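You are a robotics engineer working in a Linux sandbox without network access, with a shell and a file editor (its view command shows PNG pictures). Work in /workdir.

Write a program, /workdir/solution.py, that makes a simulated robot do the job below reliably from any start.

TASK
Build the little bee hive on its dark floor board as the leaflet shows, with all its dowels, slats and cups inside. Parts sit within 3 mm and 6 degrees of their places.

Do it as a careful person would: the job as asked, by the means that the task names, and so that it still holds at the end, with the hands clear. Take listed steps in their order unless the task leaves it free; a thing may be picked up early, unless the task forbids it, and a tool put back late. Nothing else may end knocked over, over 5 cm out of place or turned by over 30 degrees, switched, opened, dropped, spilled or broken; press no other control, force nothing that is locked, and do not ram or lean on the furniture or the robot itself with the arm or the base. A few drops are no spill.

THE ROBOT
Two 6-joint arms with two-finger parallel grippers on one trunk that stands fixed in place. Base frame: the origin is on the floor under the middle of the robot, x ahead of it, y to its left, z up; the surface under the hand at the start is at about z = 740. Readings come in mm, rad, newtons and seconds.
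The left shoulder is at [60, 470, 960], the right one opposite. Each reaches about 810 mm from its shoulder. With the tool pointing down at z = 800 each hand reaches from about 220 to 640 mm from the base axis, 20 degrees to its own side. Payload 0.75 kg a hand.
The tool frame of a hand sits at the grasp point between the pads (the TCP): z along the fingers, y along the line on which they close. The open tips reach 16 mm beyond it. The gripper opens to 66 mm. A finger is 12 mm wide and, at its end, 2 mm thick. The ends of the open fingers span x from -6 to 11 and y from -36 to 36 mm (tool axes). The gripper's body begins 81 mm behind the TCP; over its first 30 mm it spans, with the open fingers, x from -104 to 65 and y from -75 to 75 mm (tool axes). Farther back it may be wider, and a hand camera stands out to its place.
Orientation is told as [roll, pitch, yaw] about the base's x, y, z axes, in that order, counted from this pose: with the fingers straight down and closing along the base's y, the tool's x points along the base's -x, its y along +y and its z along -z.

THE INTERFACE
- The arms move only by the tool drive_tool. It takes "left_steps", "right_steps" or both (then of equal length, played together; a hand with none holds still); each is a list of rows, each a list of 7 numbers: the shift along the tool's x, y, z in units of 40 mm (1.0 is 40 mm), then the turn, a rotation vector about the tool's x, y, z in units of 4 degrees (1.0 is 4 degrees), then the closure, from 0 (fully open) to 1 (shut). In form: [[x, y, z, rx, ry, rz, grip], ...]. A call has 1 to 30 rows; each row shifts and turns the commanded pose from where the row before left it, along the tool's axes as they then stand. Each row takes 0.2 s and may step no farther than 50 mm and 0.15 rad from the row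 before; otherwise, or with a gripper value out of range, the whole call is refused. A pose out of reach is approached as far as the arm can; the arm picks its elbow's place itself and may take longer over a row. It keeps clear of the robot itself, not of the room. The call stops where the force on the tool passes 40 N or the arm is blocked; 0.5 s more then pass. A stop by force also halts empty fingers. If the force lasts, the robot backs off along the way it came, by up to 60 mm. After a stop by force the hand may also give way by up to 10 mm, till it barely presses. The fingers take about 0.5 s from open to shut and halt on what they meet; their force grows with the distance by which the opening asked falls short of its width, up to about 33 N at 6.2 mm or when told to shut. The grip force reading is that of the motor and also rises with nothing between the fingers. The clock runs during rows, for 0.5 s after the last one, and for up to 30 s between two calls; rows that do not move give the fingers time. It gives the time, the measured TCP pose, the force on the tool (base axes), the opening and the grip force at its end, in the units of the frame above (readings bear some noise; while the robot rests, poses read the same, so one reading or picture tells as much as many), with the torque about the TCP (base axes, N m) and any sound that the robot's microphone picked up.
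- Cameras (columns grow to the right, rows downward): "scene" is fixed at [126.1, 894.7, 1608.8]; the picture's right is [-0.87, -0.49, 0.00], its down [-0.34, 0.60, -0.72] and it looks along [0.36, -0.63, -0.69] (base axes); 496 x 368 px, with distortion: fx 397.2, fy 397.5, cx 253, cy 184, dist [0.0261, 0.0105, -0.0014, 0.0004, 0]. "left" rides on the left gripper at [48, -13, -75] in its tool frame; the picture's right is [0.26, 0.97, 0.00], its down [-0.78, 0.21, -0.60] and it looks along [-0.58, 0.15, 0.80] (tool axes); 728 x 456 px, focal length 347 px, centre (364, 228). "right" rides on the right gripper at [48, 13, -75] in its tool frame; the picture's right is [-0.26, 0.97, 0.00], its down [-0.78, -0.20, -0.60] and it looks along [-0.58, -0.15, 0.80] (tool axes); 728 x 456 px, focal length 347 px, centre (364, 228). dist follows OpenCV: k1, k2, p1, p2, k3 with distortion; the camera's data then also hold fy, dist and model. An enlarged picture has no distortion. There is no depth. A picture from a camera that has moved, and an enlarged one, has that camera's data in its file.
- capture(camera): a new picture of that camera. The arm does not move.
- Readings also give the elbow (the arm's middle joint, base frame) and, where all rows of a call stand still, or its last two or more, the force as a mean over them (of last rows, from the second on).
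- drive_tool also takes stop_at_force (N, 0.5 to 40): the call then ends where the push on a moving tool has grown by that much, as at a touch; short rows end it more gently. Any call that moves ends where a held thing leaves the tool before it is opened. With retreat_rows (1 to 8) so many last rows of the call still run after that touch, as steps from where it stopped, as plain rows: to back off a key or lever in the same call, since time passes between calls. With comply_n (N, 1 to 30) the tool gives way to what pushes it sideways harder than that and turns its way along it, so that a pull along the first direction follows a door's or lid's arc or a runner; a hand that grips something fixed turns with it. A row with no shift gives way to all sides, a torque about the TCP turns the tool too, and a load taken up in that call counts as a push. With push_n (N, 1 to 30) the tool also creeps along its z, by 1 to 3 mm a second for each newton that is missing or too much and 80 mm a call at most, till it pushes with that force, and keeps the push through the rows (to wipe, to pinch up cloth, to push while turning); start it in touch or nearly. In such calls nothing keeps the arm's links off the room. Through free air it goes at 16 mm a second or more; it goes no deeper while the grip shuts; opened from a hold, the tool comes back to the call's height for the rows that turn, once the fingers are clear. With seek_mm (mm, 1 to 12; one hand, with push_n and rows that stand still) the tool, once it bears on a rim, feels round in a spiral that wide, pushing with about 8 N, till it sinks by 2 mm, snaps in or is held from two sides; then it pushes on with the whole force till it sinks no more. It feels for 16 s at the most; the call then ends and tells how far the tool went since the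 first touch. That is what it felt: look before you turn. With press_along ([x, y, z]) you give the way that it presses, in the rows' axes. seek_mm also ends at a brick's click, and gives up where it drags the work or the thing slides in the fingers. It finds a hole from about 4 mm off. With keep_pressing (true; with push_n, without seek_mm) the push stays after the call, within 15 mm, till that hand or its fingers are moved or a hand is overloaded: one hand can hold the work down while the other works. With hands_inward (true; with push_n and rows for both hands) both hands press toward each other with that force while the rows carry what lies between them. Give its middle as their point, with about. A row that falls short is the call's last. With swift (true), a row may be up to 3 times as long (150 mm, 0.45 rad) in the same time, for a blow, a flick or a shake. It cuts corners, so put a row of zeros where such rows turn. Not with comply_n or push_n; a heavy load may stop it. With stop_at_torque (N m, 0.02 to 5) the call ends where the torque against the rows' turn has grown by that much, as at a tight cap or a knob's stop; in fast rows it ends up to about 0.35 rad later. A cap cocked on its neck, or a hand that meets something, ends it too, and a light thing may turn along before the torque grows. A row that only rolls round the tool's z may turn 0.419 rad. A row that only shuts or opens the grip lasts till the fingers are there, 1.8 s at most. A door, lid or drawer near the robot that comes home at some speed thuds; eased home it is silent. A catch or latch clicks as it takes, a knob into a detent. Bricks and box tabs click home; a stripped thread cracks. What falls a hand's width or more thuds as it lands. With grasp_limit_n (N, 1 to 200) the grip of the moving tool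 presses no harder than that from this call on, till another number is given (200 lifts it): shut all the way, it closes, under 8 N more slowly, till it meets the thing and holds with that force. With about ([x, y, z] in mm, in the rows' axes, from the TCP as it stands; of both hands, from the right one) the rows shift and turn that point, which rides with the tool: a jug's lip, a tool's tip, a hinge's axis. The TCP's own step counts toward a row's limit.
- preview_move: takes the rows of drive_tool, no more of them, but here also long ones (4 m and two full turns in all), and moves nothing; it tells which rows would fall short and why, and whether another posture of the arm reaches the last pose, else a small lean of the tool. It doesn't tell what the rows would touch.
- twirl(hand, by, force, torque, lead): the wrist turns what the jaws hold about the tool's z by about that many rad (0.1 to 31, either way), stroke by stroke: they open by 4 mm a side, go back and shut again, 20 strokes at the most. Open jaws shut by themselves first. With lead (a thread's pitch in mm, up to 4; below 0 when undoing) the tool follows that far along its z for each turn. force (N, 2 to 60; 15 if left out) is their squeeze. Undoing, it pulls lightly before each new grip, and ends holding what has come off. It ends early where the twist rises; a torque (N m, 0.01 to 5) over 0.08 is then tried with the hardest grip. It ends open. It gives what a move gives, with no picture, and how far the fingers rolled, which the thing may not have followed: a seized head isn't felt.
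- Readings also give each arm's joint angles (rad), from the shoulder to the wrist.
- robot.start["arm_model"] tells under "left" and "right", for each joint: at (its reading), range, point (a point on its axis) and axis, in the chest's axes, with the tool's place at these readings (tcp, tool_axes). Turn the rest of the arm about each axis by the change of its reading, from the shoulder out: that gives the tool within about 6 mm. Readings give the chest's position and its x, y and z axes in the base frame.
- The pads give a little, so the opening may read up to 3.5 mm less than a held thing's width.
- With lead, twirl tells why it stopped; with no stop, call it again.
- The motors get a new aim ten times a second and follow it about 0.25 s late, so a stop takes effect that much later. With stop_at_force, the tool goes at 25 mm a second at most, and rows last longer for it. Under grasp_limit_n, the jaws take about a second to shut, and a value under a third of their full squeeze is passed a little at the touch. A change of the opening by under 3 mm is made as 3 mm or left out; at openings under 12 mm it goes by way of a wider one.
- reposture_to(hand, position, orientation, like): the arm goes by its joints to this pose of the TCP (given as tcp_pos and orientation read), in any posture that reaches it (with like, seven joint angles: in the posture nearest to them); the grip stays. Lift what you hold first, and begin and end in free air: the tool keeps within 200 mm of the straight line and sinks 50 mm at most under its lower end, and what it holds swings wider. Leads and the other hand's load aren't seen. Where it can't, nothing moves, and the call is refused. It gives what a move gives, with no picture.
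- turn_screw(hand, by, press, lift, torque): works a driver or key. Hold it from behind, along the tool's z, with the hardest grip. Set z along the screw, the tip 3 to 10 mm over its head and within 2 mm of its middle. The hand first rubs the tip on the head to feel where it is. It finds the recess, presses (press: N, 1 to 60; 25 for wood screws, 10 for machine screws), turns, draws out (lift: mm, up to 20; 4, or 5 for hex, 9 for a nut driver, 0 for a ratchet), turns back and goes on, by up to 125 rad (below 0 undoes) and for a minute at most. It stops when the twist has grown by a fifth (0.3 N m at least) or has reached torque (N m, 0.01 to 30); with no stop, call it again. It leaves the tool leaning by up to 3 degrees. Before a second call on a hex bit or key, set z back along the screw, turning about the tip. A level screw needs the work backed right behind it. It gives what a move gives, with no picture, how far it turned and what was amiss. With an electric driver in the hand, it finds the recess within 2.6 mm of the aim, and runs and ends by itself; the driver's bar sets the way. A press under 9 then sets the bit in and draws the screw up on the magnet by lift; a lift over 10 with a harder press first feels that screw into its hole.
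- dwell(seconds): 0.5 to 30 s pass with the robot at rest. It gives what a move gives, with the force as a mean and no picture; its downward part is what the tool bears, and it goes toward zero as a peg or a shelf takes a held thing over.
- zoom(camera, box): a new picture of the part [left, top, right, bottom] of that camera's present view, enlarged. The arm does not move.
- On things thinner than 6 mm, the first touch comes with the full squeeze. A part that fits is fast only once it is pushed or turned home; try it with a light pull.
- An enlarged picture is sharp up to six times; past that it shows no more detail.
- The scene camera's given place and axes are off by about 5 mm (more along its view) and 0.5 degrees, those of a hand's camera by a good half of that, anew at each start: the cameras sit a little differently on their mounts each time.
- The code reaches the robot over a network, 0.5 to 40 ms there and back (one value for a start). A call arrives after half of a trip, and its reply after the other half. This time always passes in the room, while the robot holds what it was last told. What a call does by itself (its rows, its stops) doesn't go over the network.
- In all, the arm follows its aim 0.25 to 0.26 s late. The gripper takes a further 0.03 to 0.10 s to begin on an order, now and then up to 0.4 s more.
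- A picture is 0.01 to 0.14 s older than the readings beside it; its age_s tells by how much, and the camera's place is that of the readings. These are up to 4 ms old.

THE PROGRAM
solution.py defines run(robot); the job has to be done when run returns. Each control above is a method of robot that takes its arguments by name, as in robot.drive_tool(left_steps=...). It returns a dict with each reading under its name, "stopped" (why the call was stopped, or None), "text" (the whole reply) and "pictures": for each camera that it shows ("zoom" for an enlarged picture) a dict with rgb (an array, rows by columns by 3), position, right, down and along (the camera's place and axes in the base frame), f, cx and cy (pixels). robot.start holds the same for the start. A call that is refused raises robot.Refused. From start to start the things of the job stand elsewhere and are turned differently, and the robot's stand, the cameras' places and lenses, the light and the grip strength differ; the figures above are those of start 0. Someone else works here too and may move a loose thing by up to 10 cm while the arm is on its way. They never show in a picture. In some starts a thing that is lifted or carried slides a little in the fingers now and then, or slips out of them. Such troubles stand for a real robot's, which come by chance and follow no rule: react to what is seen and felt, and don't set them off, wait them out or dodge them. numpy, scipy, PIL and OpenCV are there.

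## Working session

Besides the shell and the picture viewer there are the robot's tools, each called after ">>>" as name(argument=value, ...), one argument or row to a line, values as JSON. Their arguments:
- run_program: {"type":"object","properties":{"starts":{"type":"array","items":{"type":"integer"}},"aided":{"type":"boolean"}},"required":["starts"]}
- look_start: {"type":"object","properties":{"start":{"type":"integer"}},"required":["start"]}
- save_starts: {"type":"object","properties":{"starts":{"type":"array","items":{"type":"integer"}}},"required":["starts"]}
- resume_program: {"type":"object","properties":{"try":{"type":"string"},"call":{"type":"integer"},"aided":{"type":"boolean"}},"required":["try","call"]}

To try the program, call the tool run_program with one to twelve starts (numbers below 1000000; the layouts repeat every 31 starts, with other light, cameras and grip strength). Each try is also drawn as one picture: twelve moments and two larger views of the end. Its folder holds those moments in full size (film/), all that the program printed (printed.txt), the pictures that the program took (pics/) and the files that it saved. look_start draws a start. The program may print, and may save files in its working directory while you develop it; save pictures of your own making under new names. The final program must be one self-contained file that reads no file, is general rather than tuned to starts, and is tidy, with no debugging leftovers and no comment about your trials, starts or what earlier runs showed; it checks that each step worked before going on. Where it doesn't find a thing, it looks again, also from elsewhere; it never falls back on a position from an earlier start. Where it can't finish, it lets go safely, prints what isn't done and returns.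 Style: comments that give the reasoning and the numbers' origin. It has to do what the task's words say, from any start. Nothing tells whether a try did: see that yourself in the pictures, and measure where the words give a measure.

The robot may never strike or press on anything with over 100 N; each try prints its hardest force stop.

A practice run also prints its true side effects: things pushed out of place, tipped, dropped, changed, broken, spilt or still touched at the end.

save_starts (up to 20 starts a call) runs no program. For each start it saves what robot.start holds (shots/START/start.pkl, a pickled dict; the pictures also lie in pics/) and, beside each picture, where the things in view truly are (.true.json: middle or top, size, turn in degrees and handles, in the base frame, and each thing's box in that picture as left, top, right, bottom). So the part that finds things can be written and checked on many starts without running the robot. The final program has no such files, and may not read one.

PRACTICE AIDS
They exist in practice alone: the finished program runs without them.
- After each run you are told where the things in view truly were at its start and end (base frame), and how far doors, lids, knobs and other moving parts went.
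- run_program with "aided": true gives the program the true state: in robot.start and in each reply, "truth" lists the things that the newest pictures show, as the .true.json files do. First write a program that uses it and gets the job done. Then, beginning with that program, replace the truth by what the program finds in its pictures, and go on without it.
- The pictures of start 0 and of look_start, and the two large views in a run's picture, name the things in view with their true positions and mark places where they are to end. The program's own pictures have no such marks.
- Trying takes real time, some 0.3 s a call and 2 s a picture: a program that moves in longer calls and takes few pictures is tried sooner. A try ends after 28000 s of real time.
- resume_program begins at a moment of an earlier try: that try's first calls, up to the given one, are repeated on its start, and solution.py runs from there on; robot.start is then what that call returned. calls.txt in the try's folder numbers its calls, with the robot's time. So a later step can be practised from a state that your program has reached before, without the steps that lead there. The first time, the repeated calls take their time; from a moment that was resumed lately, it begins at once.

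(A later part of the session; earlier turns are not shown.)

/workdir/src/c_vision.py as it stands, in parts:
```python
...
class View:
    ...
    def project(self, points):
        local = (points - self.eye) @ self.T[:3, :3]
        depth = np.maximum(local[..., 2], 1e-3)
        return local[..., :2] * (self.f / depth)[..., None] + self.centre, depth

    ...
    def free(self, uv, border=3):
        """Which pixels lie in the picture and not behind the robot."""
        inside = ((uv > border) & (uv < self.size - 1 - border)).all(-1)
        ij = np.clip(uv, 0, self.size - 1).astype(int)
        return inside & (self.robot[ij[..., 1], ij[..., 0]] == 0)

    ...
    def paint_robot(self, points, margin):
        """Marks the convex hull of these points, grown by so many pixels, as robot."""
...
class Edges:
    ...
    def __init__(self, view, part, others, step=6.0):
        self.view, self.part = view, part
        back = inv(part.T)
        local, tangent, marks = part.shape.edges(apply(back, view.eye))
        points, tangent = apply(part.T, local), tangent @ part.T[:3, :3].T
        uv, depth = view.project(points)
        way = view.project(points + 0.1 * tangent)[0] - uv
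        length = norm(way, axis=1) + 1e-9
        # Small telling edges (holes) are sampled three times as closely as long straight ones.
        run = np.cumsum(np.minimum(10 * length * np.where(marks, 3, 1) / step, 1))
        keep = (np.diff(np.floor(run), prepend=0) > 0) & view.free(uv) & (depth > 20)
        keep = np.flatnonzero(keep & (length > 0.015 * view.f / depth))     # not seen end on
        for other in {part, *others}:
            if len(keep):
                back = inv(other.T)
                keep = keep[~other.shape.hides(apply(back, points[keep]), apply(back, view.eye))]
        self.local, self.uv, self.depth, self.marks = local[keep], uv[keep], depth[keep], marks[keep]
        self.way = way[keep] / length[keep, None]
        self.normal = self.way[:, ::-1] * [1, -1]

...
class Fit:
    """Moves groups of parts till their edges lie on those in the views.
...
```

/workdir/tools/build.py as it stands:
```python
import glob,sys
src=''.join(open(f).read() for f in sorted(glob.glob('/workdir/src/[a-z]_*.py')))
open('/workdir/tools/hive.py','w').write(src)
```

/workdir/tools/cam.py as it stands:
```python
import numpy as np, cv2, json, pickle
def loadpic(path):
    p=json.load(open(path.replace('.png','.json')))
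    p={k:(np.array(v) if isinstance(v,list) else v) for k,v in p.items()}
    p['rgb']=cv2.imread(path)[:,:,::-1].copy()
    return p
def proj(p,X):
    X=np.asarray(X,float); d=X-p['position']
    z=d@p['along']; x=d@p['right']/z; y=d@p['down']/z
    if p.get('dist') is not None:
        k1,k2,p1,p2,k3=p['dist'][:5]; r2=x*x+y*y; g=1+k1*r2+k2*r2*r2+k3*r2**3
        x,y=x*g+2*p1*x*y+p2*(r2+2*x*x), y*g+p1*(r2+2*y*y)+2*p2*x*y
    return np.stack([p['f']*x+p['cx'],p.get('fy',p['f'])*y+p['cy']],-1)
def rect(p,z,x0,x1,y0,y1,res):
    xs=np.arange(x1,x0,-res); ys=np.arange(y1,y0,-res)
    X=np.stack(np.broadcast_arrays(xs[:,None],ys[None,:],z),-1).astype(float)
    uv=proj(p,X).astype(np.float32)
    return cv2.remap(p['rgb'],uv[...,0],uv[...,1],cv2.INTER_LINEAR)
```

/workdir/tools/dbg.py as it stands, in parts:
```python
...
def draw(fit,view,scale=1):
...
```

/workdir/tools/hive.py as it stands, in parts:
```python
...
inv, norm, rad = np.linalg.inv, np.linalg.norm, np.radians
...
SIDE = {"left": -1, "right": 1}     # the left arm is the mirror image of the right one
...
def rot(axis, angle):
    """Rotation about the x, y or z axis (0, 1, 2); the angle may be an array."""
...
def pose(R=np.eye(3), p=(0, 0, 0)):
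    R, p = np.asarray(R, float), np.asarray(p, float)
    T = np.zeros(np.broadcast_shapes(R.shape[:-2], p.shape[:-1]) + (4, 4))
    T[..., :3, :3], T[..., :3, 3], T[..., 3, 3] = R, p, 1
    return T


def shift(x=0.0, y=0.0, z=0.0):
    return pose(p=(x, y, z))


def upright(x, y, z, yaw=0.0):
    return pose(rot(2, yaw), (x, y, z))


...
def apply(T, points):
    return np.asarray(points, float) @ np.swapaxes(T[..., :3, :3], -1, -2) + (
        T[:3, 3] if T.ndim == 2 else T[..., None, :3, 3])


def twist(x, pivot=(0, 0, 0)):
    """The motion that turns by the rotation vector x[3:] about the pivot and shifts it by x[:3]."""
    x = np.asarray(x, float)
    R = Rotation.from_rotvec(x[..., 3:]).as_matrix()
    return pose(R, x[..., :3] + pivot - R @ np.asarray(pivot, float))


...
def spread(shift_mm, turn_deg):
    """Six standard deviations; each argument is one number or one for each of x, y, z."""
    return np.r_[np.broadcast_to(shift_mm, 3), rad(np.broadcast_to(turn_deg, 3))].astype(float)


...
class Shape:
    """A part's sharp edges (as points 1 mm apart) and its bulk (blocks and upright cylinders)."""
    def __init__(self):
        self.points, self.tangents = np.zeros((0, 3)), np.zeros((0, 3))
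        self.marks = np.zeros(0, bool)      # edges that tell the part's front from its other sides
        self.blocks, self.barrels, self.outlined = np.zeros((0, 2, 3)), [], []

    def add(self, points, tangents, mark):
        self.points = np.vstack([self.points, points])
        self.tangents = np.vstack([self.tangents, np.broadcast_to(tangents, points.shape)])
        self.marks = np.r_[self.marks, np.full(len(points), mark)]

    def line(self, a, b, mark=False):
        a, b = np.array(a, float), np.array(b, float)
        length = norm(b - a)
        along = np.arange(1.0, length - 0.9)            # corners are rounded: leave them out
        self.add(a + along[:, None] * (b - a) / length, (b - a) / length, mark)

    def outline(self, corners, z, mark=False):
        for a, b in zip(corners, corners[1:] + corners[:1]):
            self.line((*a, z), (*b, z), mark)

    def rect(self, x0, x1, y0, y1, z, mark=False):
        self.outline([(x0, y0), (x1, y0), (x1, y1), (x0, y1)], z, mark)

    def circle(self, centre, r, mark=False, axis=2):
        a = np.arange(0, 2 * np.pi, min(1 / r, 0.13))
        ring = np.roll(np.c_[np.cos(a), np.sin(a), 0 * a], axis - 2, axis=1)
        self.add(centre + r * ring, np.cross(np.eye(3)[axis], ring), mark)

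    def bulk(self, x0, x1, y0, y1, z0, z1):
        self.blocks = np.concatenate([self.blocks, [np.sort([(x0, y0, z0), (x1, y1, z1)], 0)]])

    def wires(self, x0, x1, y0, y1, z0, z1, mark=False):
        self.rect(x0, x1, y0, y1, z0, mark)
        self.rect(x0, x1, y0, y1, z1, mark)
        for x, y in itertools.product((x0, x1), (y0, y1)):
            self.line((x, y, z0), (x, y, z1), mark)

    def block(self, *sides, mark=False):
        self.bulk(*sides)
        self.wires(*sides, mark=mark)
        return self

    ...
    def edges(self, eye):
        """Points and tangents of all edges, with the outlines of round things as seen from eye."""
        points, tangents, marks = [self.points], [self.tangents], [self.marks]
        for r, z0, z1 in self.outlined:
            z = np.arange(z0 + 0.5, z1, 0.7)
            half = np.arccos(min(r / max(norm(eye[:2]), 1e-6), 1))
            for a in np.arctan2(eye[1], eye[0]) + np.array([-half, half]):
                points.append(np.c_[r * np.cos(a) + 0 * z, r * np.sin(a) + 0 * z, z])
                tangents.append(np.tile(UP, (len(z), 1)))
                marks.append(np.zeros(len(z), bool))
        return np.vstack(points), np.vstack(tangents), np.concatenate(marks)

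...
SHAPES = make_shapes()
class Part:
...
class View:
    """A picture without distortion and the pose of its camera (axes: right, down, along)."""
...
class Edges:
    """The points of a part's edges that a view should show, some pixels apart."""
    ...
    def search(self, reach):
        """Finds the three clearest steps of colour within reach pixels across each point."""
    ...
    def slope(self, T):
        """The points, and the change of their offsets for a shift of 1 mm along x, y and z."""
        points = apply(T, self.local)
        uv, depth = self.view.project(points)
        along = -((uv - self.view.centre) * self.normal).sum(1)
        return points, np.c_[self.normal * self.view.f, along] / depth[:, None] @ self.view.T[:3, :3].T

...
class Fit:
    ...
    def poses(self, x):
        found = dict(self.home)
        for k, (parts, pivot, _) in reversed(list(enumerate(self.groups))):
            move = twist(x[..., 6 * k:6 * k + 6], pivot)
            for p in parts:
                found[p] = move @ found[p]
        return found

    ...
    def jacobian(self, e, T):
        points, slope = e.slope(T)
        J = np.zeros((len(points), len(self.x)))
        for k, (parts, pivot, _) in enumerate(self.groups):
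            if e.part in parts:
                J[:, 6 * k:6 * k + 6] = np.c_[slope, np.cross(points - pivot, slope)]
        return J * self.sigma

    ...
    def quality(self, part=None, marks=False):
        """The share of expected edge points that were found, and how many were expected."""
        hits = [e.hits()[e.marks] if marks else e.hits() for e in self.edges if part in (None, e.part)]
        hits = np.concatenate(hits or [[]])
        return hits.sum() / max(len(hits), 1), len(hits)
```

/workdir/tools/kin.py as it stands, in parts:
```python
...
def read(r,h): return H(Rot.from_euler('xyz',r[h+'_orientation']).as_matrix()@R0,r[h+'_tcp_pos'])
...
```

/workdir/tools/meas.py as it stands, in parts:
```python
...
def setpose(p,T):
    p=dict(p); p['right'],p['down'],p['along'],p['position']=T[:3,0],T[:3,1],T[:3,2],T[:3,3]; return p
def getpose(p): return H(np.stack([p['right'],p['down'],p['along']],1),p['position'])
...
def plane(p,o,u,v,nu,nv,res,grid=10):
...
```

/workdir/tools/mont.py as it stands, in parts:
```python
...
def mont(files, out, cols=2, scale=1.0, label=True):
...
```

View /workdir/view/a.png

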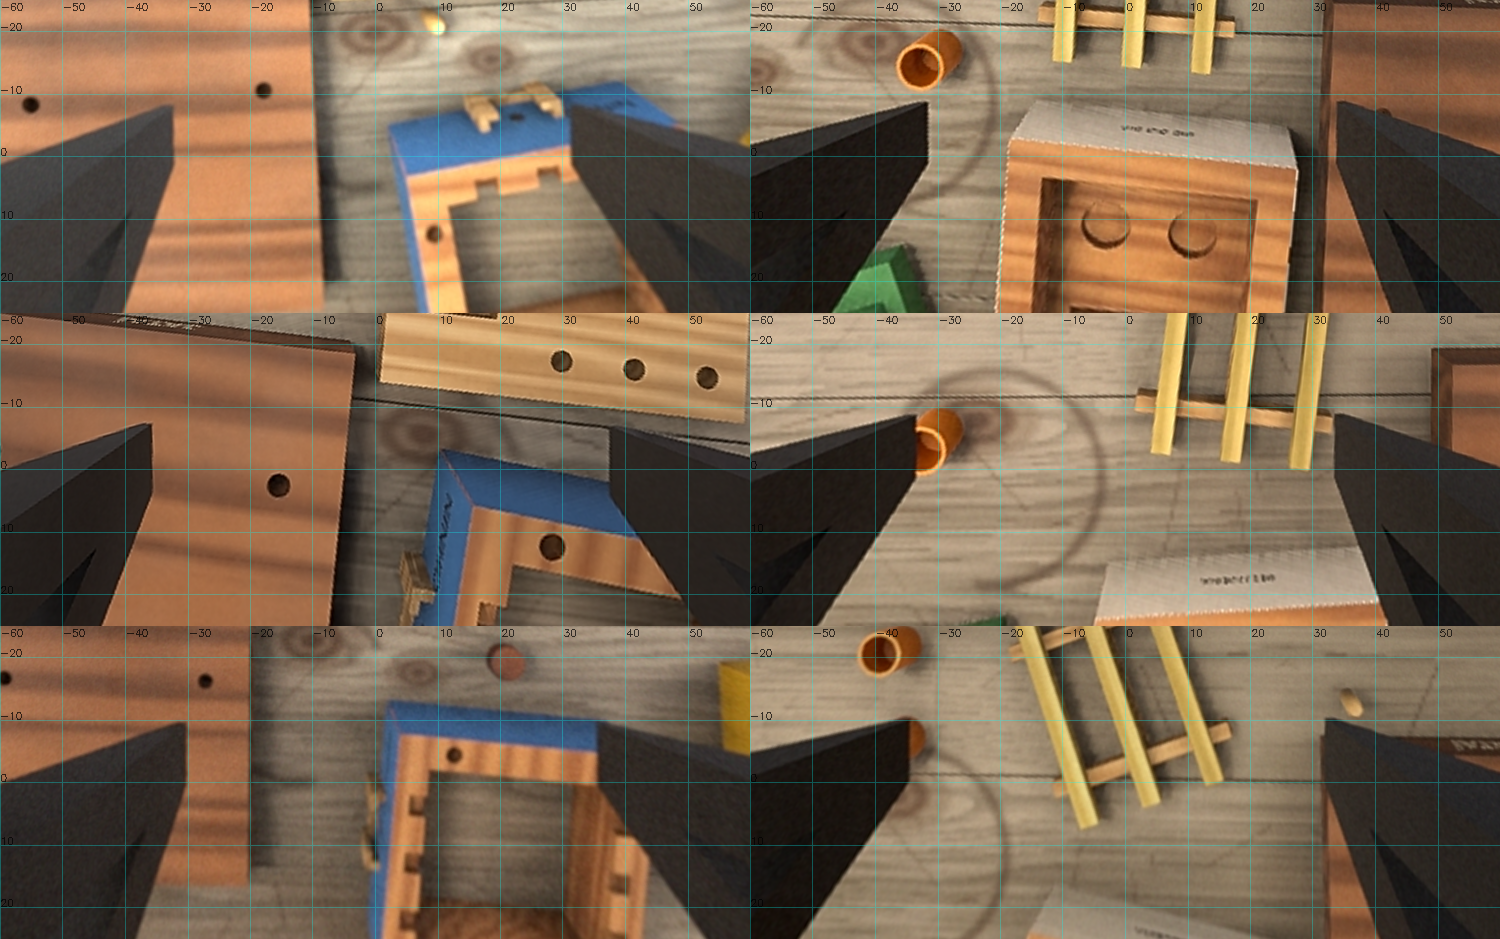

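```bash
cd /workdir; cat > tools/shapefit.py <<'EOF'
import numpy as np, hive as hv
from scipy.spatial import cKDTree
def normal_eq(fit,builders,params,names):
    """builders: part -> function(params)->Shape. Returns H,g over names with the fit's poses marginalised."""
    fit.look(4); n=len(fit.x); m=len(names); Hh=np.zeros((n+m,n+m)); g=np.zeros(n+m); Hh[:n,:n]=np.eye(n); g[:n]=-fit.x/fit.sigma
    for e in fit.edges:
        noise=e.noise(); miss=e.found
        b=e.clear*np.exp(-.5*(miss/(2.2*noise)[:,None])**2); b/=b.sum(1,keepdims=True)+.25
        J=np.zeros((len(e.uv),n+m)); J[:,:n]=fit.jacobian(e,e.part.T)
        if e.part in builders:
            eye=hv.apply(hv.inv(e.part.T),e.view.eye); P0,T0,_=builders[e.part](params).edges(eye)
            i0=cKDTree(P0).query(e.local)[1]; t=T0[i0]; _,slope=e.slope(e.part.T); sl=slope@e.part.T[:3,:3]
            for k,nm in enumerate(names):
                q=dict(params); q[nm]+=.2; P1,T1,_=builders[e.part](q).edges(eye)
                if P1.shape==P0.shape and np.allclose(P1,P0): continue
                i=cKDTree(np.c_[P1,5*T1]).query(np.c_[e.local,5*t])[1]; d=P1[i]-e.local
                if P1.shape==P0.shape and np.abs(P1-P0).max()<.6: d=P1[i0]-P0[i0]
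                d-=t*(d*t).sum(1)[:,None]; J[:,n+k]=(d*sl).sum(1)/.2
        w=.25/noise**2; Hh+=J.T@(J*(w*b.sum(1))[:,None]); g+=J.T@(w*(b*miss).sum(1))
    A=np.linalg.solve(Hh[:n,:n],Hh[:n,n:]); return Hh[n:,n:]-Hh[n:,:n]@A, g[n:]-A.T@g[:n]
EOF
python3 - <<'EOF'
import sys,time; sys.path.insert(0,'tools')
from meas import *
import hive as hv, dbg, shapefit
def mount(h): s=SIDE[h]; return H(Rot.from_euler('ZYX',[90+14.85*s,0,-36.65],degrees=True).as_matrix(),[48.3,12.6*s,-74.9])
def fingers(p,gap):
    s=hv.Shape()
    for k in(-1,1):
        y=gap/2+p['dy']
        s.line((p['xa'],k*y,16),(p['xb'],k*y,16),mark=True)
        s.line((p['xa'],k*y,16),(p['xa2'],k*(y+p['ya2']),-34))
        s.line((p['xb'],k*(y+p['t']),16),(p['xb2'],k*(y+p['yb2']),-14))
    return s
P=dict(xa=-1.3,xb=8.5,xa2=-20.,ya2=3.7,t=1.,xb2=15.,yb2=14.,dy=0.)
data=[]
for s in range(20):
    d=pickle.load(open(f'shots/{s}/start.pkl','rb'))
    for h in SIDE: data.append((h,[(d['pictures'][h],d[h+'_finger_gap'])]))
log,extra,sz=pickle.load(open('runs/007_start0/log.pkl','rb'))
data.append(('left',[(e[1],e[0]['left_finger_gap']) for e in (extra[4],extra[5],extra[6],extra[7],extra[11])]))
class Multi(hv.Fit):
    def look(self,reach=None,step=6.0):
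        for part,T in self.poses(self.x).items(): part.T=T
        self.edges=[hv.Edges(v,p,[],4) for v,p in zip(self.views,self.parts)]
        for e in self.edges if reach else (): e.search(reach)
names=list(P)
for it in range(8):
    Hs=np.eye(len(P))*.3; gs=np.zeros(len(P)); X=[]; Q=[]; ims=[]
    for h,pics in data:
        views=[hv.View(p,np.eye(4)) for p,g in pics]; parts=[]; B={}
        for p,g in pics:
            pt=hv.Part('lid',inv(mount(h))); pt.shape=fingers(P,g); parts.append(pt); B[pt]=(lambda q,g=g:fingers(q,g))
        f=Multi(views,[(parts,np.zeros(3),hv.spread([3,3,5],.35))],guesses=3000)
        a,b=shapefit.normal_eq(f,B,P,names); Hs+=a; gs+=b; X.append(f.x); Q.append(f.quality()[0]); ims.append(dbg.draw(f,views[-1 if len(views)==1 else 2]))
    d=np.linalg.solve(Hs,gs)
    for k,nm in enumerate(names): P[nm]+=np.clip(d[k],-1.5,1.5)
    print({k:round(v,2) for k,v in P.items()},np.round(np.percentile(Q,[0,10,50]),2))
X=np.array(X); X[:,3:]=np.degrees(X[:,3:]); print(X.mean(0),X.std(0),np.abs(X).max(0),np.sqrt(np.diag(inv(Hs))), np.sqrt(np.diag(f.covariance)))
mont([ims[i] for i in (2,3,int(np.argmin(Q)),40)],'view/a.png',2)
EOF
```

```text
{'xa': np.float64(-2.32), 'xb': np.float64(8.28), 'xa2': np.float64(-18.98), 'ya2': np.float64(4.07), 't': np.float64(0.54), 'xb2': np.float64(14.9), 'yb2': np.float64(12.5), 'dy': np.float64(-0.01)} [0.62 0.65 0.68]
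{'xa': np.float64(-1.84), 'xb': np.float64(7.89), 'xa2': np.float64(-19.34), 'ya2': np.float64(4.74), 't': np.float64(2.04), 'xb2': np.float64(14.24), 'yb2': np.float64(14.0), 'dy': np.float64(0.19)} [0.77 0.89 0.91]
{'xa': np.float64(-1.86), 'xb': np.float64(7.69), 'xa2': np.float64(-19.62), 'ya2': np.float64(4.88), 't': np.float64(2.74), 'xb2': np.float64(14.02), 'yb2': np.float64(14.99), 'dy': np.float64(0.2)} [0.96 0.98 0.99]
{'xa': np.float64(-1.87), 'xb': np.float64(7.64), 'xa2': np.float64(-19.68), 'ya2': np.float64(4.9), 't': np.float64(2.88), 'xb2': np.float64(13.96), 'yb2': np.float64(15.16), 'dy': np.float64(0.2)} [0.96 0.98 0.99]
{'xa': np.float64(-1.89), 'xb': np.float64(7.63), 'xa2': np.float64(-19.7), 'ya2': np.float64(4.9), 't': np.float64(2.9), 'xb2': np.float64(13.94), 'yb2': np.float64(15.2), 'dy': np.float64(0.2)} [0.96 0.98 0.99]
{'xa': np.float64(-1.89), 'xb': np.float64(7.62), 'xa2': np.float64(-19.7), 'ya2': np.float64(4.9), 't': np.float64(2.91), 'xb2': np.float64(13.94), 'yb2': np.float64(15.19), 'dy': np.float64(0.2)} [0.96 0.98 0.99]
{'xa': np.float64(-1.89), 'xb': np.float64(7.62), 'xa2': np.float64(-19.7), 'ya2': np.float64(4.9), 't': np.float64(2.91), 'xb2': np.float64(13.94), 'yb2': np.float64(15.19), 'dy': np.float64(0.2)} [0.96 0.98 0.99]
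{'xa': np.float64(-1.89), 'xb': np.float64(7.62), 'xa2': np.float64(-19.7), 'ya2': np.float64(4.9), 't': np.float64(2.91), 'xb2': np.float64(13.94), 'yb2': np.float64(15.2), 'dy': np.float64(0.2)} [0.96 0.98 0.99]
[-0.217 -0.051  0.353  0.01  -0.04  -0.046] [1.669 1.53  3.795 0.131 0.103 0.159] [4.086 3.537 9.845 0.331 0.261 0.366] [0.469 0.482 0.503 0.125 0.452 0.479 0.486 0.072] [0.21  0.252 0.138 0.003 0.002 0.001]
```

View /workdir/view/a.png

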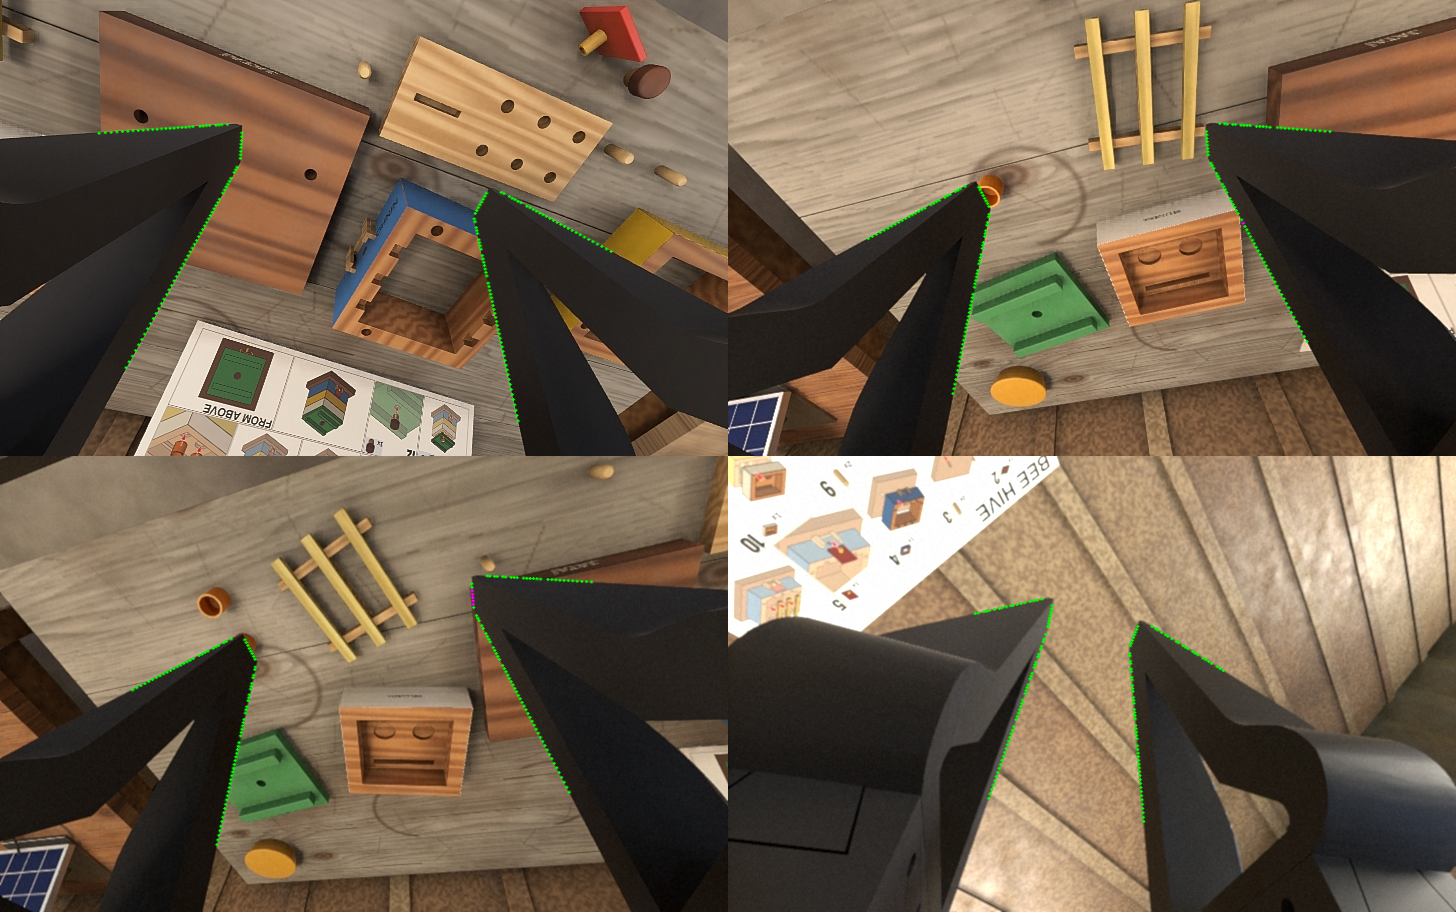

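```bash
cd /workdir; cat >> src/c_vision.py <<'EOF'

# The gripper in its tool frame, measured in pictures of it; y counts from the fingertip's face.
TIP_X, TIP_Z = 2.9, 16.0            # the middle of a fingertip's edge, which is 9.5 mm long
FINGER_WEDGE = np.array([(-1.9, 0.2, 16), (7.6, 0.2, 16), (7.6, 2.9, 16), (-1.9, 2.9, 16), (18.5, 4, -36),
                         (18.5, 24, -36), (-20.5, 5, -36), (-20.5, 24, -36)])
FINGER_ROOT = np.array([(x, y, z) for x, z in ((18, -36), (26, -42), (29.5, -50), (27, -58), (20, -75),
                                                (-20, -36), (-28, -54), (-24, -75)) for y in (4.5, 26)])


def nominal_mount(hand):
    """The hand camera's pose in the tool frame, as told."""
    s = SIDE[hand]
    return pose(rot(2, rad(90 + 14.85 * s)) @ rot(0, rad(-36.65)), (48.3, 12.6 * s, -74.9))


def finger_outline(gap):
    s = Shape()
    for k in (-1, 1):
        y = gap / 2 + 0.2
        s.line((-1.9, k * y, 16), (7.6, k * y, 16), mark=True)
        s.line((-1.9, k * y, 16), (-19.7, k * (y + 4.9), -34))
        s.line((7.6, k * (y + 2.9), 16), (13.9, k * (y + 15.2), -14))
    return s


def paint_fingers(view, tool, gap, margin):
    for k, piece in itertools.product((-1, 1), (FINGER_WEDGE, FINGER_ROOT)):
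        view.paint_robot(apply(tool, (piece + [0, gap / 2, 0]) * [1, k, 1]), margin)

EOF
python3 tools/build.py
cat > tools/dev.py <<'EOF'
import sys,time,json,pickle; sys.path.insert(0,'/workdir/tools')
from meas import *
import hive as hv, dbg, shapefit
def truth(s):
    T={}
    for c in ['scene','left','right']:
        for t in json.load(open(f'/workdir/shots/{s}/pics/000_{c}.true.json'))['things']: T[(t['name'],tuple(t['centre']))]=t
    out=[]
    for (n,c),t in T.items():
        k={'nest box':'nest','brood box':'brood','honey box':'honey','hive lid':'lid','hive dowel':'dowel','entrance plate':'plate','bamboo slat':'slat','feeder cup':'cup','vent bung':'bung'}[n]
        P=hv.upright(c[0],c[1],t['foot_top_z'][0],np.radians(t['yaw']+90))
        if k=='nest': P=P@hv.shift(5)
        if k=='plate': P=P@hv.shift(7.5)
        if k in hv.SHAPES: out.append(hv.Part(k,P))
    return out
def getmount(s,h):
    d=pickle.load(open(f'/workdir/shots/{s}/start.pkl','rb'))
    pt=hv.Part('lid',inv(hv.nominal_mount(h))); pt.shape=hv.finger_outline(d[h+'_finger_gap'])
    hv.Fit([hv.View(d['pictures'][h],np.eye(4))],[([pt],np.zeros(3),hv.spread([2,2,5],.25))],guesses=3000)
    return inv(pt.T)
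def camfit(v,parts,sig,others=(),own=None,guesses=6000,pivot=None):
    home=[p.T for p in parts]; pivot=v.eye if pivot is None else pivot
    groups=[(parts,pivot,sig)]+[([p],p.at,own) for p in parts if own is not None]
    f=hv.Fit([v],groups,others,guesses); f.im=dbg.draw(f,v); f.q=f.quality()
    W=inv(hv.twist(f.x[:6],pivot)); f.rel={p:W@p.T for p in parts}; f.cam=W@v.T
    for p,T in zip(parts,home): p.T=T
    return f
def aspic(v,T): return setpose(dict(rgb=v.rgb,f=v.f,cx=v.centre[0]+.5,cy=v.centre[1]+.5),T)
EOF
python3 - <<'EOF'
import sys; sys.path.insert(0,'tools')
from dev import *
ims=[]
for s in (1,5):
    log,extra,sz=pickle.load(open(f'runs/007_start{s}/log.pkl','rb')); W={p.kind:p for p in truth(s)}
    M=getmount(s,'left'); best=[]
    for i,(h,T,r,p) in enumerate(log):
        if h!='left': continue
        tool=getpose(p)@inv(hv.nominal_mount(h)); v=hv.View(p,tool@M); hv.paint_fingers(v,tool,66,4)
        f=camfit(v,[W['nest'],W['brood']],hv.spread(7,2.5),own=hv.spread([.4,.4,0],[0,0,.3]))
        fl=np.array([490,120 if s==1 else 65,762.]); uv=hv.View(p,f.cam).project(fl+np.array([[a,b,0] for a in(-100,0,100) for b in(-100,0,100)]))[0]
        best.append((v.free(uv).sum()*(f.q[0]>.7)*(f.q[1]>150),i,f,v)); 
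    print([(b[1],round(float(b[2].q[0]),2),b[2].q[1]) for b in best])
    best.sort(key=lambda b:-b[0])
    for b in best[:2]: ims.append(plane(aspic(b[3],b[2].cam),fl,[0,1,0],[1,0,0],[-120,320],[-190,120],.5,10))
mont(ims,'view/a.png',2)
EOF
```

```text
[(0, 0.89, 145), (1, 0.93, 527), (2, 0.91, 134), (3, 0.9, 308), (4, 0.95, 627), (5, 0.92, 363), (6, 0.4, 160), (7, 0.95, 387), (8, 0.94, 385), (9, 0.95, 388), (10, 0.0, 0), (11, 0.0, 0), (12, 0.93, 472), (13, 0.93, 426), (14, 0.53, 134), (15, 0.95, 570), (16, 0.92, 229), (17, 0.82, 90), (18, 0.6, 68), (19, 0.78, 74), (20, 0.92, 458), (21, 0.94, 393), (22, 0.36, 122), (23, 0.94, 451), (24, 0.95, 119), (25, 0.64, 248), (26, 0.95, 500), (27, 0.95, 393), (28, 0.95, 376), (29, 0.95, 365), (30, 0.0, 0), (31, 0.93, 450), (32, 0.5, 96), (33, 0.7, 36), (34, 0.91, 489), (35, 0.95, 481), (36, 0.44, 66), (37, 0.93, 618), (38, 0.94, 631), (39, 0.93, 626), (40, 0.46, 70), (41, 0.43, 102)]
[(0, 0.86, 242), (1, 0.93, 586), (2, 0.88, 173), (3, 0.3, 172), (4, 0.91, 523), (5, 0.87, 402), (6, 0.22, 78), (7, 0.83, 352), (8, 0.83, 345), (9, 0.82, 348), (10, 0.6, 36), (11, 0.3, 207), (12, 0.9, 362), (13, 0.91, 541), (14, 0.0, 0), (15, 0.88, 496), (16, 0.31, 191), (17, 0.4, 318), (18, 0.27, 330), (19, 0.36, 312), (20, 0.91, 500), (21, 0.92, 369), (22, 0.34, 185), (23, 0.9, 384), (24, 0.85, 149), (25, 0.0, 0), (26, 0.94, 561), (27, 0.9, 381), (28, 0.9, 389), (29, 0.9, 372), (30, 0.88, 207), (31, 0.91, 552), (32, 0.24, 211), (33, 0.97, 184), (34, 0.9, 447), (35, 0.88, 525), (36, 0.32, 198), (37, 0.94, 509), (38, 0.93, 559), (39, 0.94, 543), (40, 0.88, 196), (41, 0.0, 0)]
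```

View /workdir/view/a.png

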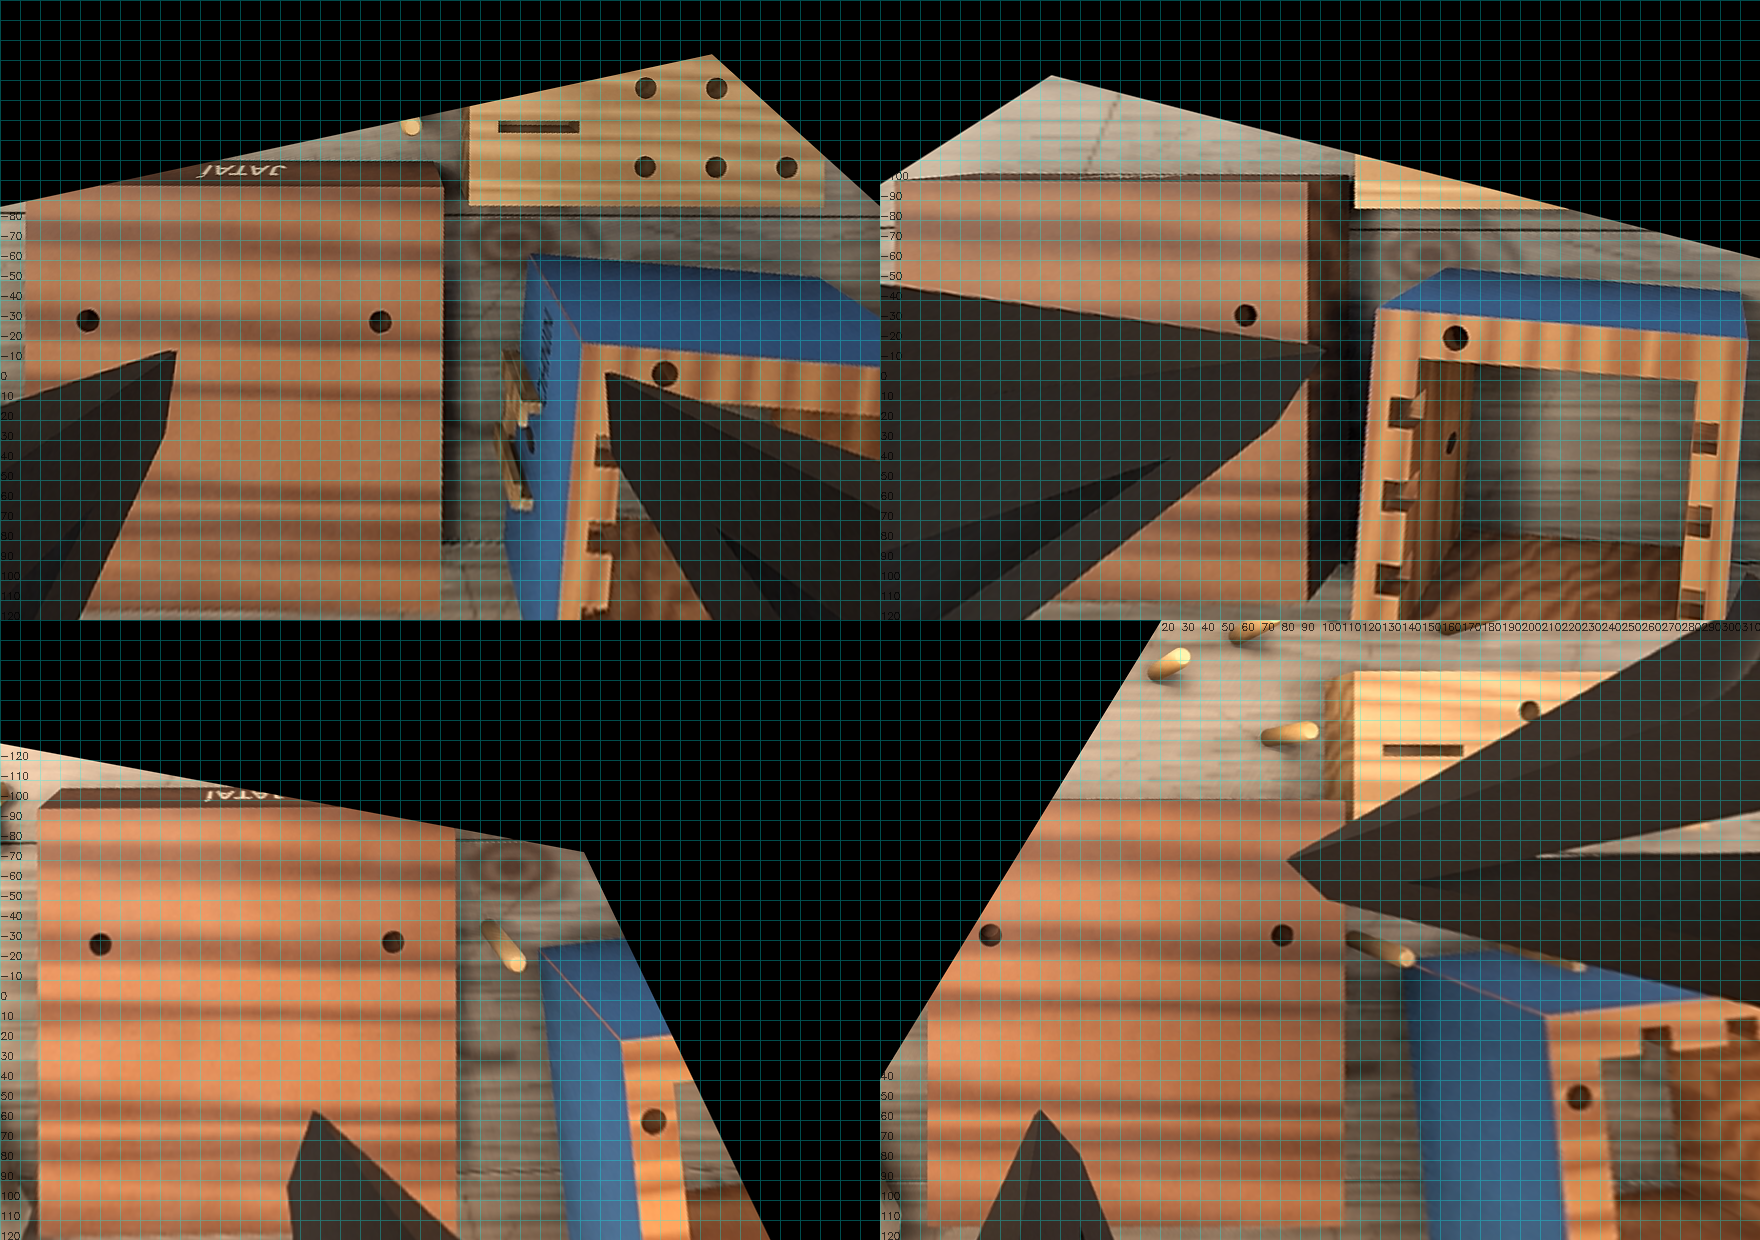

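```bash
cd /workdir; cat > tools/pshapes.py <<'EOF'
import hive as hv, numpy as np
from hive import Shape
P=dict(hr=5.4,fh=30.,fx0=-110.,fx1=95.,fy=100.,hx=-45.,hy=70.,bhx=-45.,o=80.,i=60.,ny=36.,nw=6.5,nx=70.5,
 hf=12.,sx=-12.,sy=28.,sr=15.,sd=5.,lx0=42.,lx1=52.,ly=45.,
 l0=8.,l1=24.,ba=44.,bb=60.,bl=70.,lr=7.,lo=80.,bt=39.,
 tx=40.,ty=87.,thx=20.,thy0=-1.,thy1=34.,thy2=69.,thr=5.4,tsy0=-72.,tsy1=-32.,tsx=3.,
 gi=15.,go=25.,gm=20.5,gx=-86.,gx2=-90.,gz=36.,gz0=4.,er=5.,ez=22.)
def box(p,h,hx,notched=False):
    s=Shape(); o,i=p['o'],p['i']; s.wires(-o,o,-o,o,0,h)
    for k in(-1,1): s.bulk(i*k,o*k,-o,o,0,h); s.bulk(-o,o,i*k,o*k,0,h)
    wall=[(i,-i)]
    for y in (-p['ny'],0,p['ny']) if notched else (): wall+=[(i,y-p['nw']),(p['nx'],y-p['nw']),(p['nx'],y+p['nw']),(i,y+p['nw'])]
    wall.append((i,i)); s.outline(wall+[(-x,-y) for x,y in wall],h)
    if hx is not None:
        for k in(-1,1): s.circle((hx,k*p['hy'],h),p['hr'],mark=True)
        s.rect(-i,i,-i,i,0)
    return s
def floor(p):
    s=Shape().block(p['fx0'],p['fx1'],-p['fy'],p['fy'],0,p['fh'])
    for k in(-1,1): s.circle((-45,k*p['hy'],p['fh']),p['hr'],mark=True)
    return s
def nest(p):
    s=box(p,60,p['hx'],True)
    for k in(-1,1): s.block(p['gx2'],p['gx'],k*p['gi'],k*p['go'],p['gz0'],p['gz'],mark=True); s.bulk(p['gx'],-80,k*p['gm'],k*p['go'],p['gz0'],p['gz']); s.rect(p['gx'],-80,k*p['gm'],k*p['go'],p['gz'],True)
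    s.circle((-80,0,p['ez']),p['er'],True,0); return s
def brood(p): return box(p,50,p['bhx'])
def honey(p):
    s=box(p,45,None); s.bulk(-60,60,-60,60,0,p['hf']); s.rect(p['lx0'],p['lx1'],-p['ly'],p['ly'],p['hf'],True)
    for k in(-1,1): s.circle((p['sx'],k*p['sy'],p['hf']),p['sr'],True)
    return s
def lid(p):
    o=p['lo']; s=Shape().block(-o,o,-o,o,p['l0'],p['l1'])
    for k in(-1,1): s.block(k*p['ba'],k*p['bb'],-p['bl'],p['bl'],p['l1'],p['bt'],mark=True)
    s.circle((0,0,p['l1']),p['lr'],True); return s
def tray(p):
    s=Shape().block(-p['tx'],p['tx'],-p['ty'],p['ty'],0,18)
    for k in(-1,1):
        for y in('thy0','thy1','thy2'): s.circle((k*p['thx'],p[y],18),p['thr'],True)
    s.rect(-p['tsx'],p['tsx'],p['tsy0'],p['tsy1'],18,True); return s
B=dict(floor=floor,nest=nest,brood=brood,honey=honey,lid=lid,tray=tray)
EOF
python3 - <<'EOF'
import sys; sys.path.insert(0,'tools')
from dev import *; from pshapes import *
hv.SHAPES.update({k:b(P) for k,b in B.items()})
ims=[]
def fit(f,part,s=0,h=None,sig=(7,2.5)):
    p=loadpic(f); v=hv.View(p)
    if h:
        tool=getpose(p)@inv(hv.nominal_mount(h)); v.T=tool@getmount(s,h); hv.paint_fingers(v,tool,66,6)
    r=camfit(v,[part],hv.spread(*sig)); print(f,r.q); return r,aspic(v,inv(part.T)@r.cam)
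W={p.kind:p for p in truth(0)}
r,p=fit('runs/006_start0/pics/018_zoom.png',W['brood'],h='left'); ims.append(r.im)
r,p=fit('runs/006_start0/pics/026_zoom.png',W['honey'],h='right'); ims.append(r.im)
r,p=fit('runs/006_start0/pics/030_zoom.png',W['lid'],h='right'); ims.append(r.im)
r,p=fit('runs/006_start0/pics/035_zoom.png',W['lid'],h='right'); ims.append(r.im)
r,p=fit('runs/005_start0/pics/007_left.png',W['nest'],h='left'); z=loadpic('runs/005_start0/pics/008_zoom.png'); z=setpose(z,getpose(p))
ims.append(np.hstack([plane(z,[-90,0,0],[0,1,0],[0,0,-1],[-35,35],[-62,6],.15,5),plane(z,[-80,0,0],[0,1,0],[0,0,-1],[-20,20],[-62,6],.153,5)[:1].repeat(9,0)*0][:1]))
r,p=fit('runs/005_start0/pics/011_left.png',W['nest'],h='left'); z=loadpic('runs/005_start0/pics/012_zoom.png'); z=setpose(z,getpose(p))
ims.append(plane(z,[0,0,36],[0,1,0],[1,0,0],[-35,35],[-100,-70],.1,5))
mont(ims,'view/a.png',2)
EOF
```

```text
runs/006_start0/pics/018_zoom.png (np.float64(0.7486101606021871), 645)
runs/006_start0/pics/026_zoom.png (np.float64(0.8550717135368539), 852)
runs/006_start0/pics/030_zoom.png (np.float64(0.382204191204188), 1215)
runs/006_start0/pics/035_zoom.png (np.float64(0.5120382385139348), 1186)
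runs/005_start0/pics/007_left.png (np.float64(0.5056185336888439), 570)
runs/005_start0/pics/011_left.png (np.float64(0.7877914996294384), 538)
```

View /workdir/view/a.png

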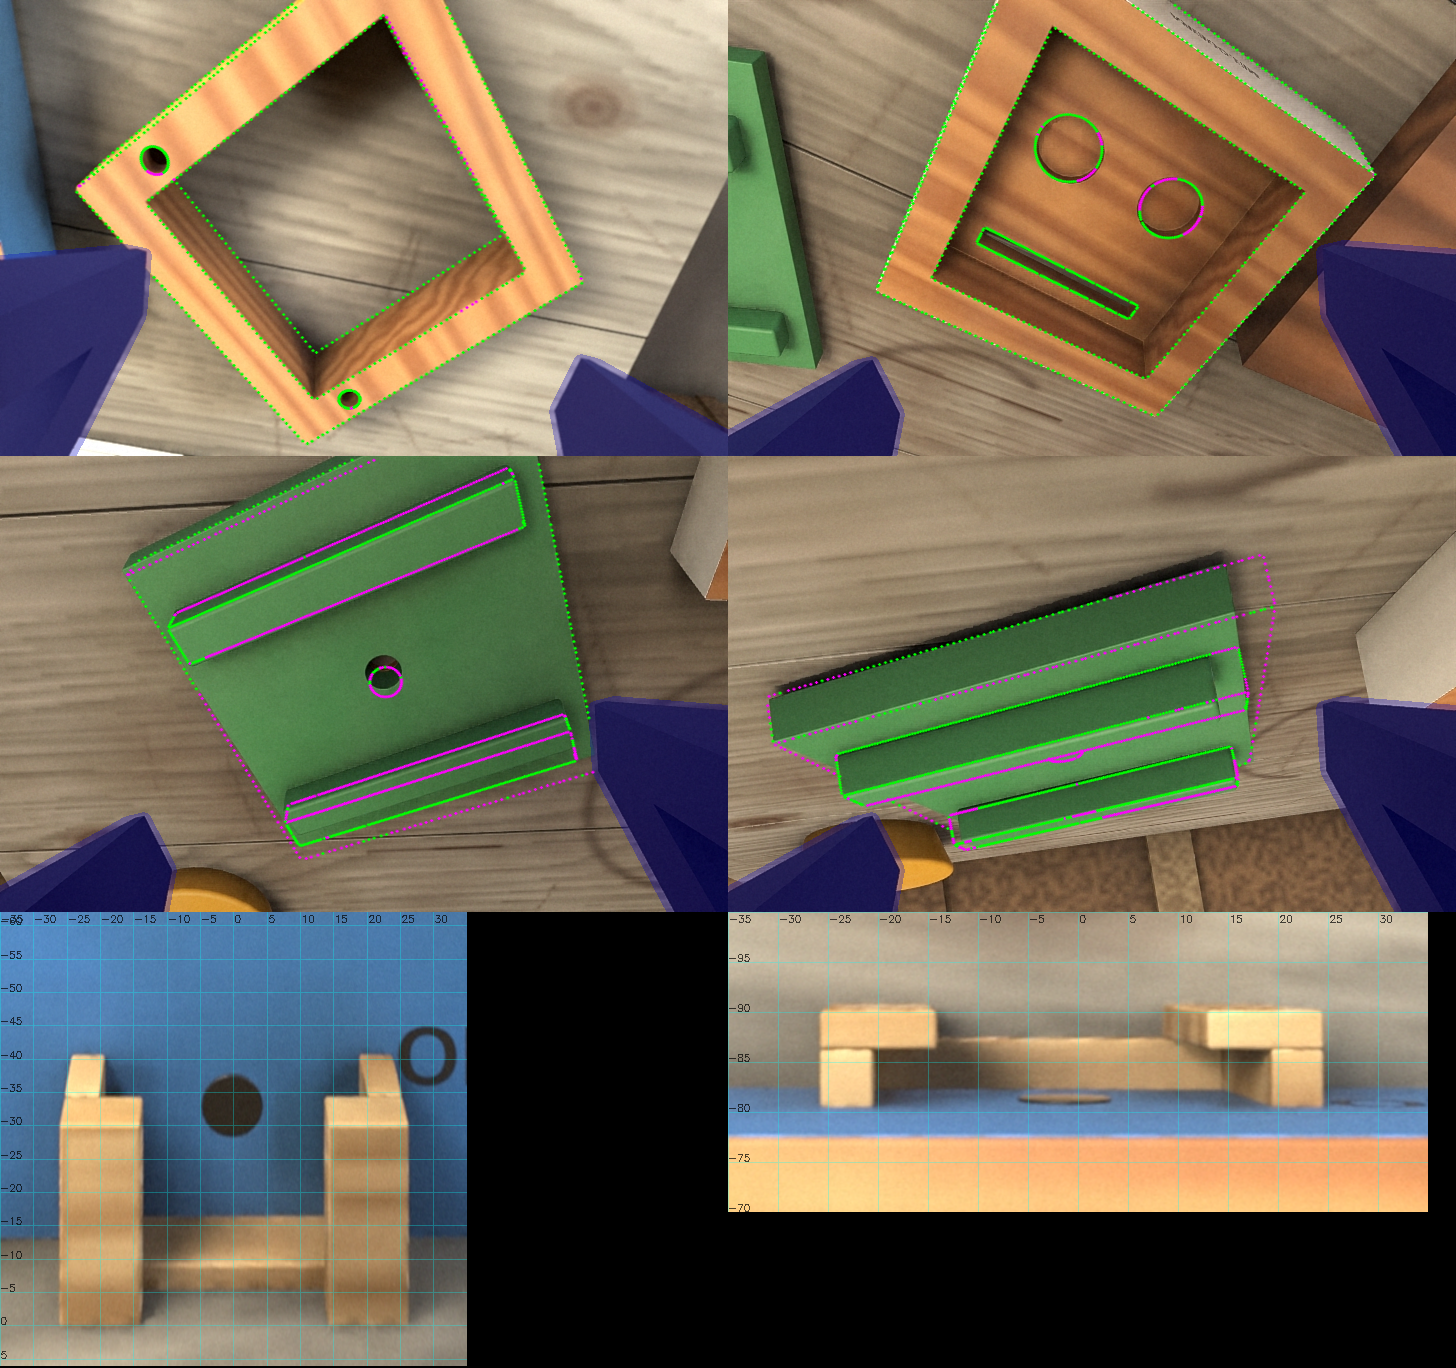

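```bash
cd /workdir; python3 - <<'EOF'
import re
s=open('src/b_shapes.py').read()
s=s.replace("""        self.marks = np.zeros(0, bool)      # edges that tell the part's front from its other sides
""","""        self.marks = np.zeros(0, bool)      # edges that tell the part's front from its other sides
        self.small = np.zeros(0, bool)      # holes, notches and the like
""")
s=s.replace("""        self.marks = np.r_[self.marks, np.full(len(points), mark)]
""","""        self.marks = np.r_[self.marks, np.full(len(points), mark)]
        self.small = np.r_[self.small, np.full(len(points), len(points) < 50)]
""")
s=s.replace("""        points, tangents, marks = [self.points], [self.tangents], [self.marks]
""","""        points, tangents = [self.points], [self.tangents]
""").replace("""                marks.append(np.zeros(len(z), bool))
        return np.vstack(points), np.vstack(tangents), np.concatenate(marks)""","""        extra = (0, sum(map(len, points[1:])))
        return (np.vstack(points), np.vstack(tangents), np.pad(self.marks, extra),
                np.pad(self.small, extra, constant_values=True))""")
open('src/b_shapes.py','w').write(s)
s=open('src/c_vision.py').read()
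s=s.replace("local, tangent, marks = part","local, tangent, marks, small = part").replace("np.where(marks, 3, 1)","np.where(small, 2, 1)").replace("# Small telling edges (holes) are sampled three times as closely as long straight ones.","# Small features are sampled twice as closely as long edges.")
open('src/c_vision.py','w').write(s)
s=open('tools/shapefit.py').read().replace("P0,T0,_=","P0,T0,_,_=").replace("P1,T1,_=","P1,T1,_,_="); open('tools/shapefit.py','w').write(s)
EOF
python3 tools/build.py; python3 - <<'EOF'
import sys; sys.path.insert(0,'tools')
from dev import *
p=loadpic('runs/006_start0/pics/007_zoom.png'); T=hv.upright(664,-291,740,np.radians(19))
uv=np.array([(156,109),(393,130),(374,268),(116,244),(117,264),(371,288),(187,97),(210,99),(177,217),(154,215),(154,234),(336,110),(360,112),(341,232),(314,230),(314,250),(259,184)])
def res(x):
    l0,l1,a,b,l=x[6:]; X=[[80,-80,l1],[-80,-80,l1],[-80,80,l1],[80,80,l1],[80,80,l0],[-80,80,l0],[b,-l,39],[a,-l,39],[a,l,39],[b,l,39],[b,l,l1],[-a,-l,39],[-b,-l,39],[-b,l,39],[-a,l,39],[-a,l,l1],[0,0,l1]]
    return np.r_[(proj(p,hv.apply(T@tw(x[:6]),X))-.5-uv).ravel(),x[:3]/8,x[3:6]/.01]
r=least_squares(res,[0]*6+[8,24,44,60,70]); print(r.x,np.abs(r.fun).max())
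EOF
```

```text
[-4.885 -5.493 -3.995 -0.     0.009  0.005  6.656 22.534 42.244 57.735 69.603] 2.567815672023869
```

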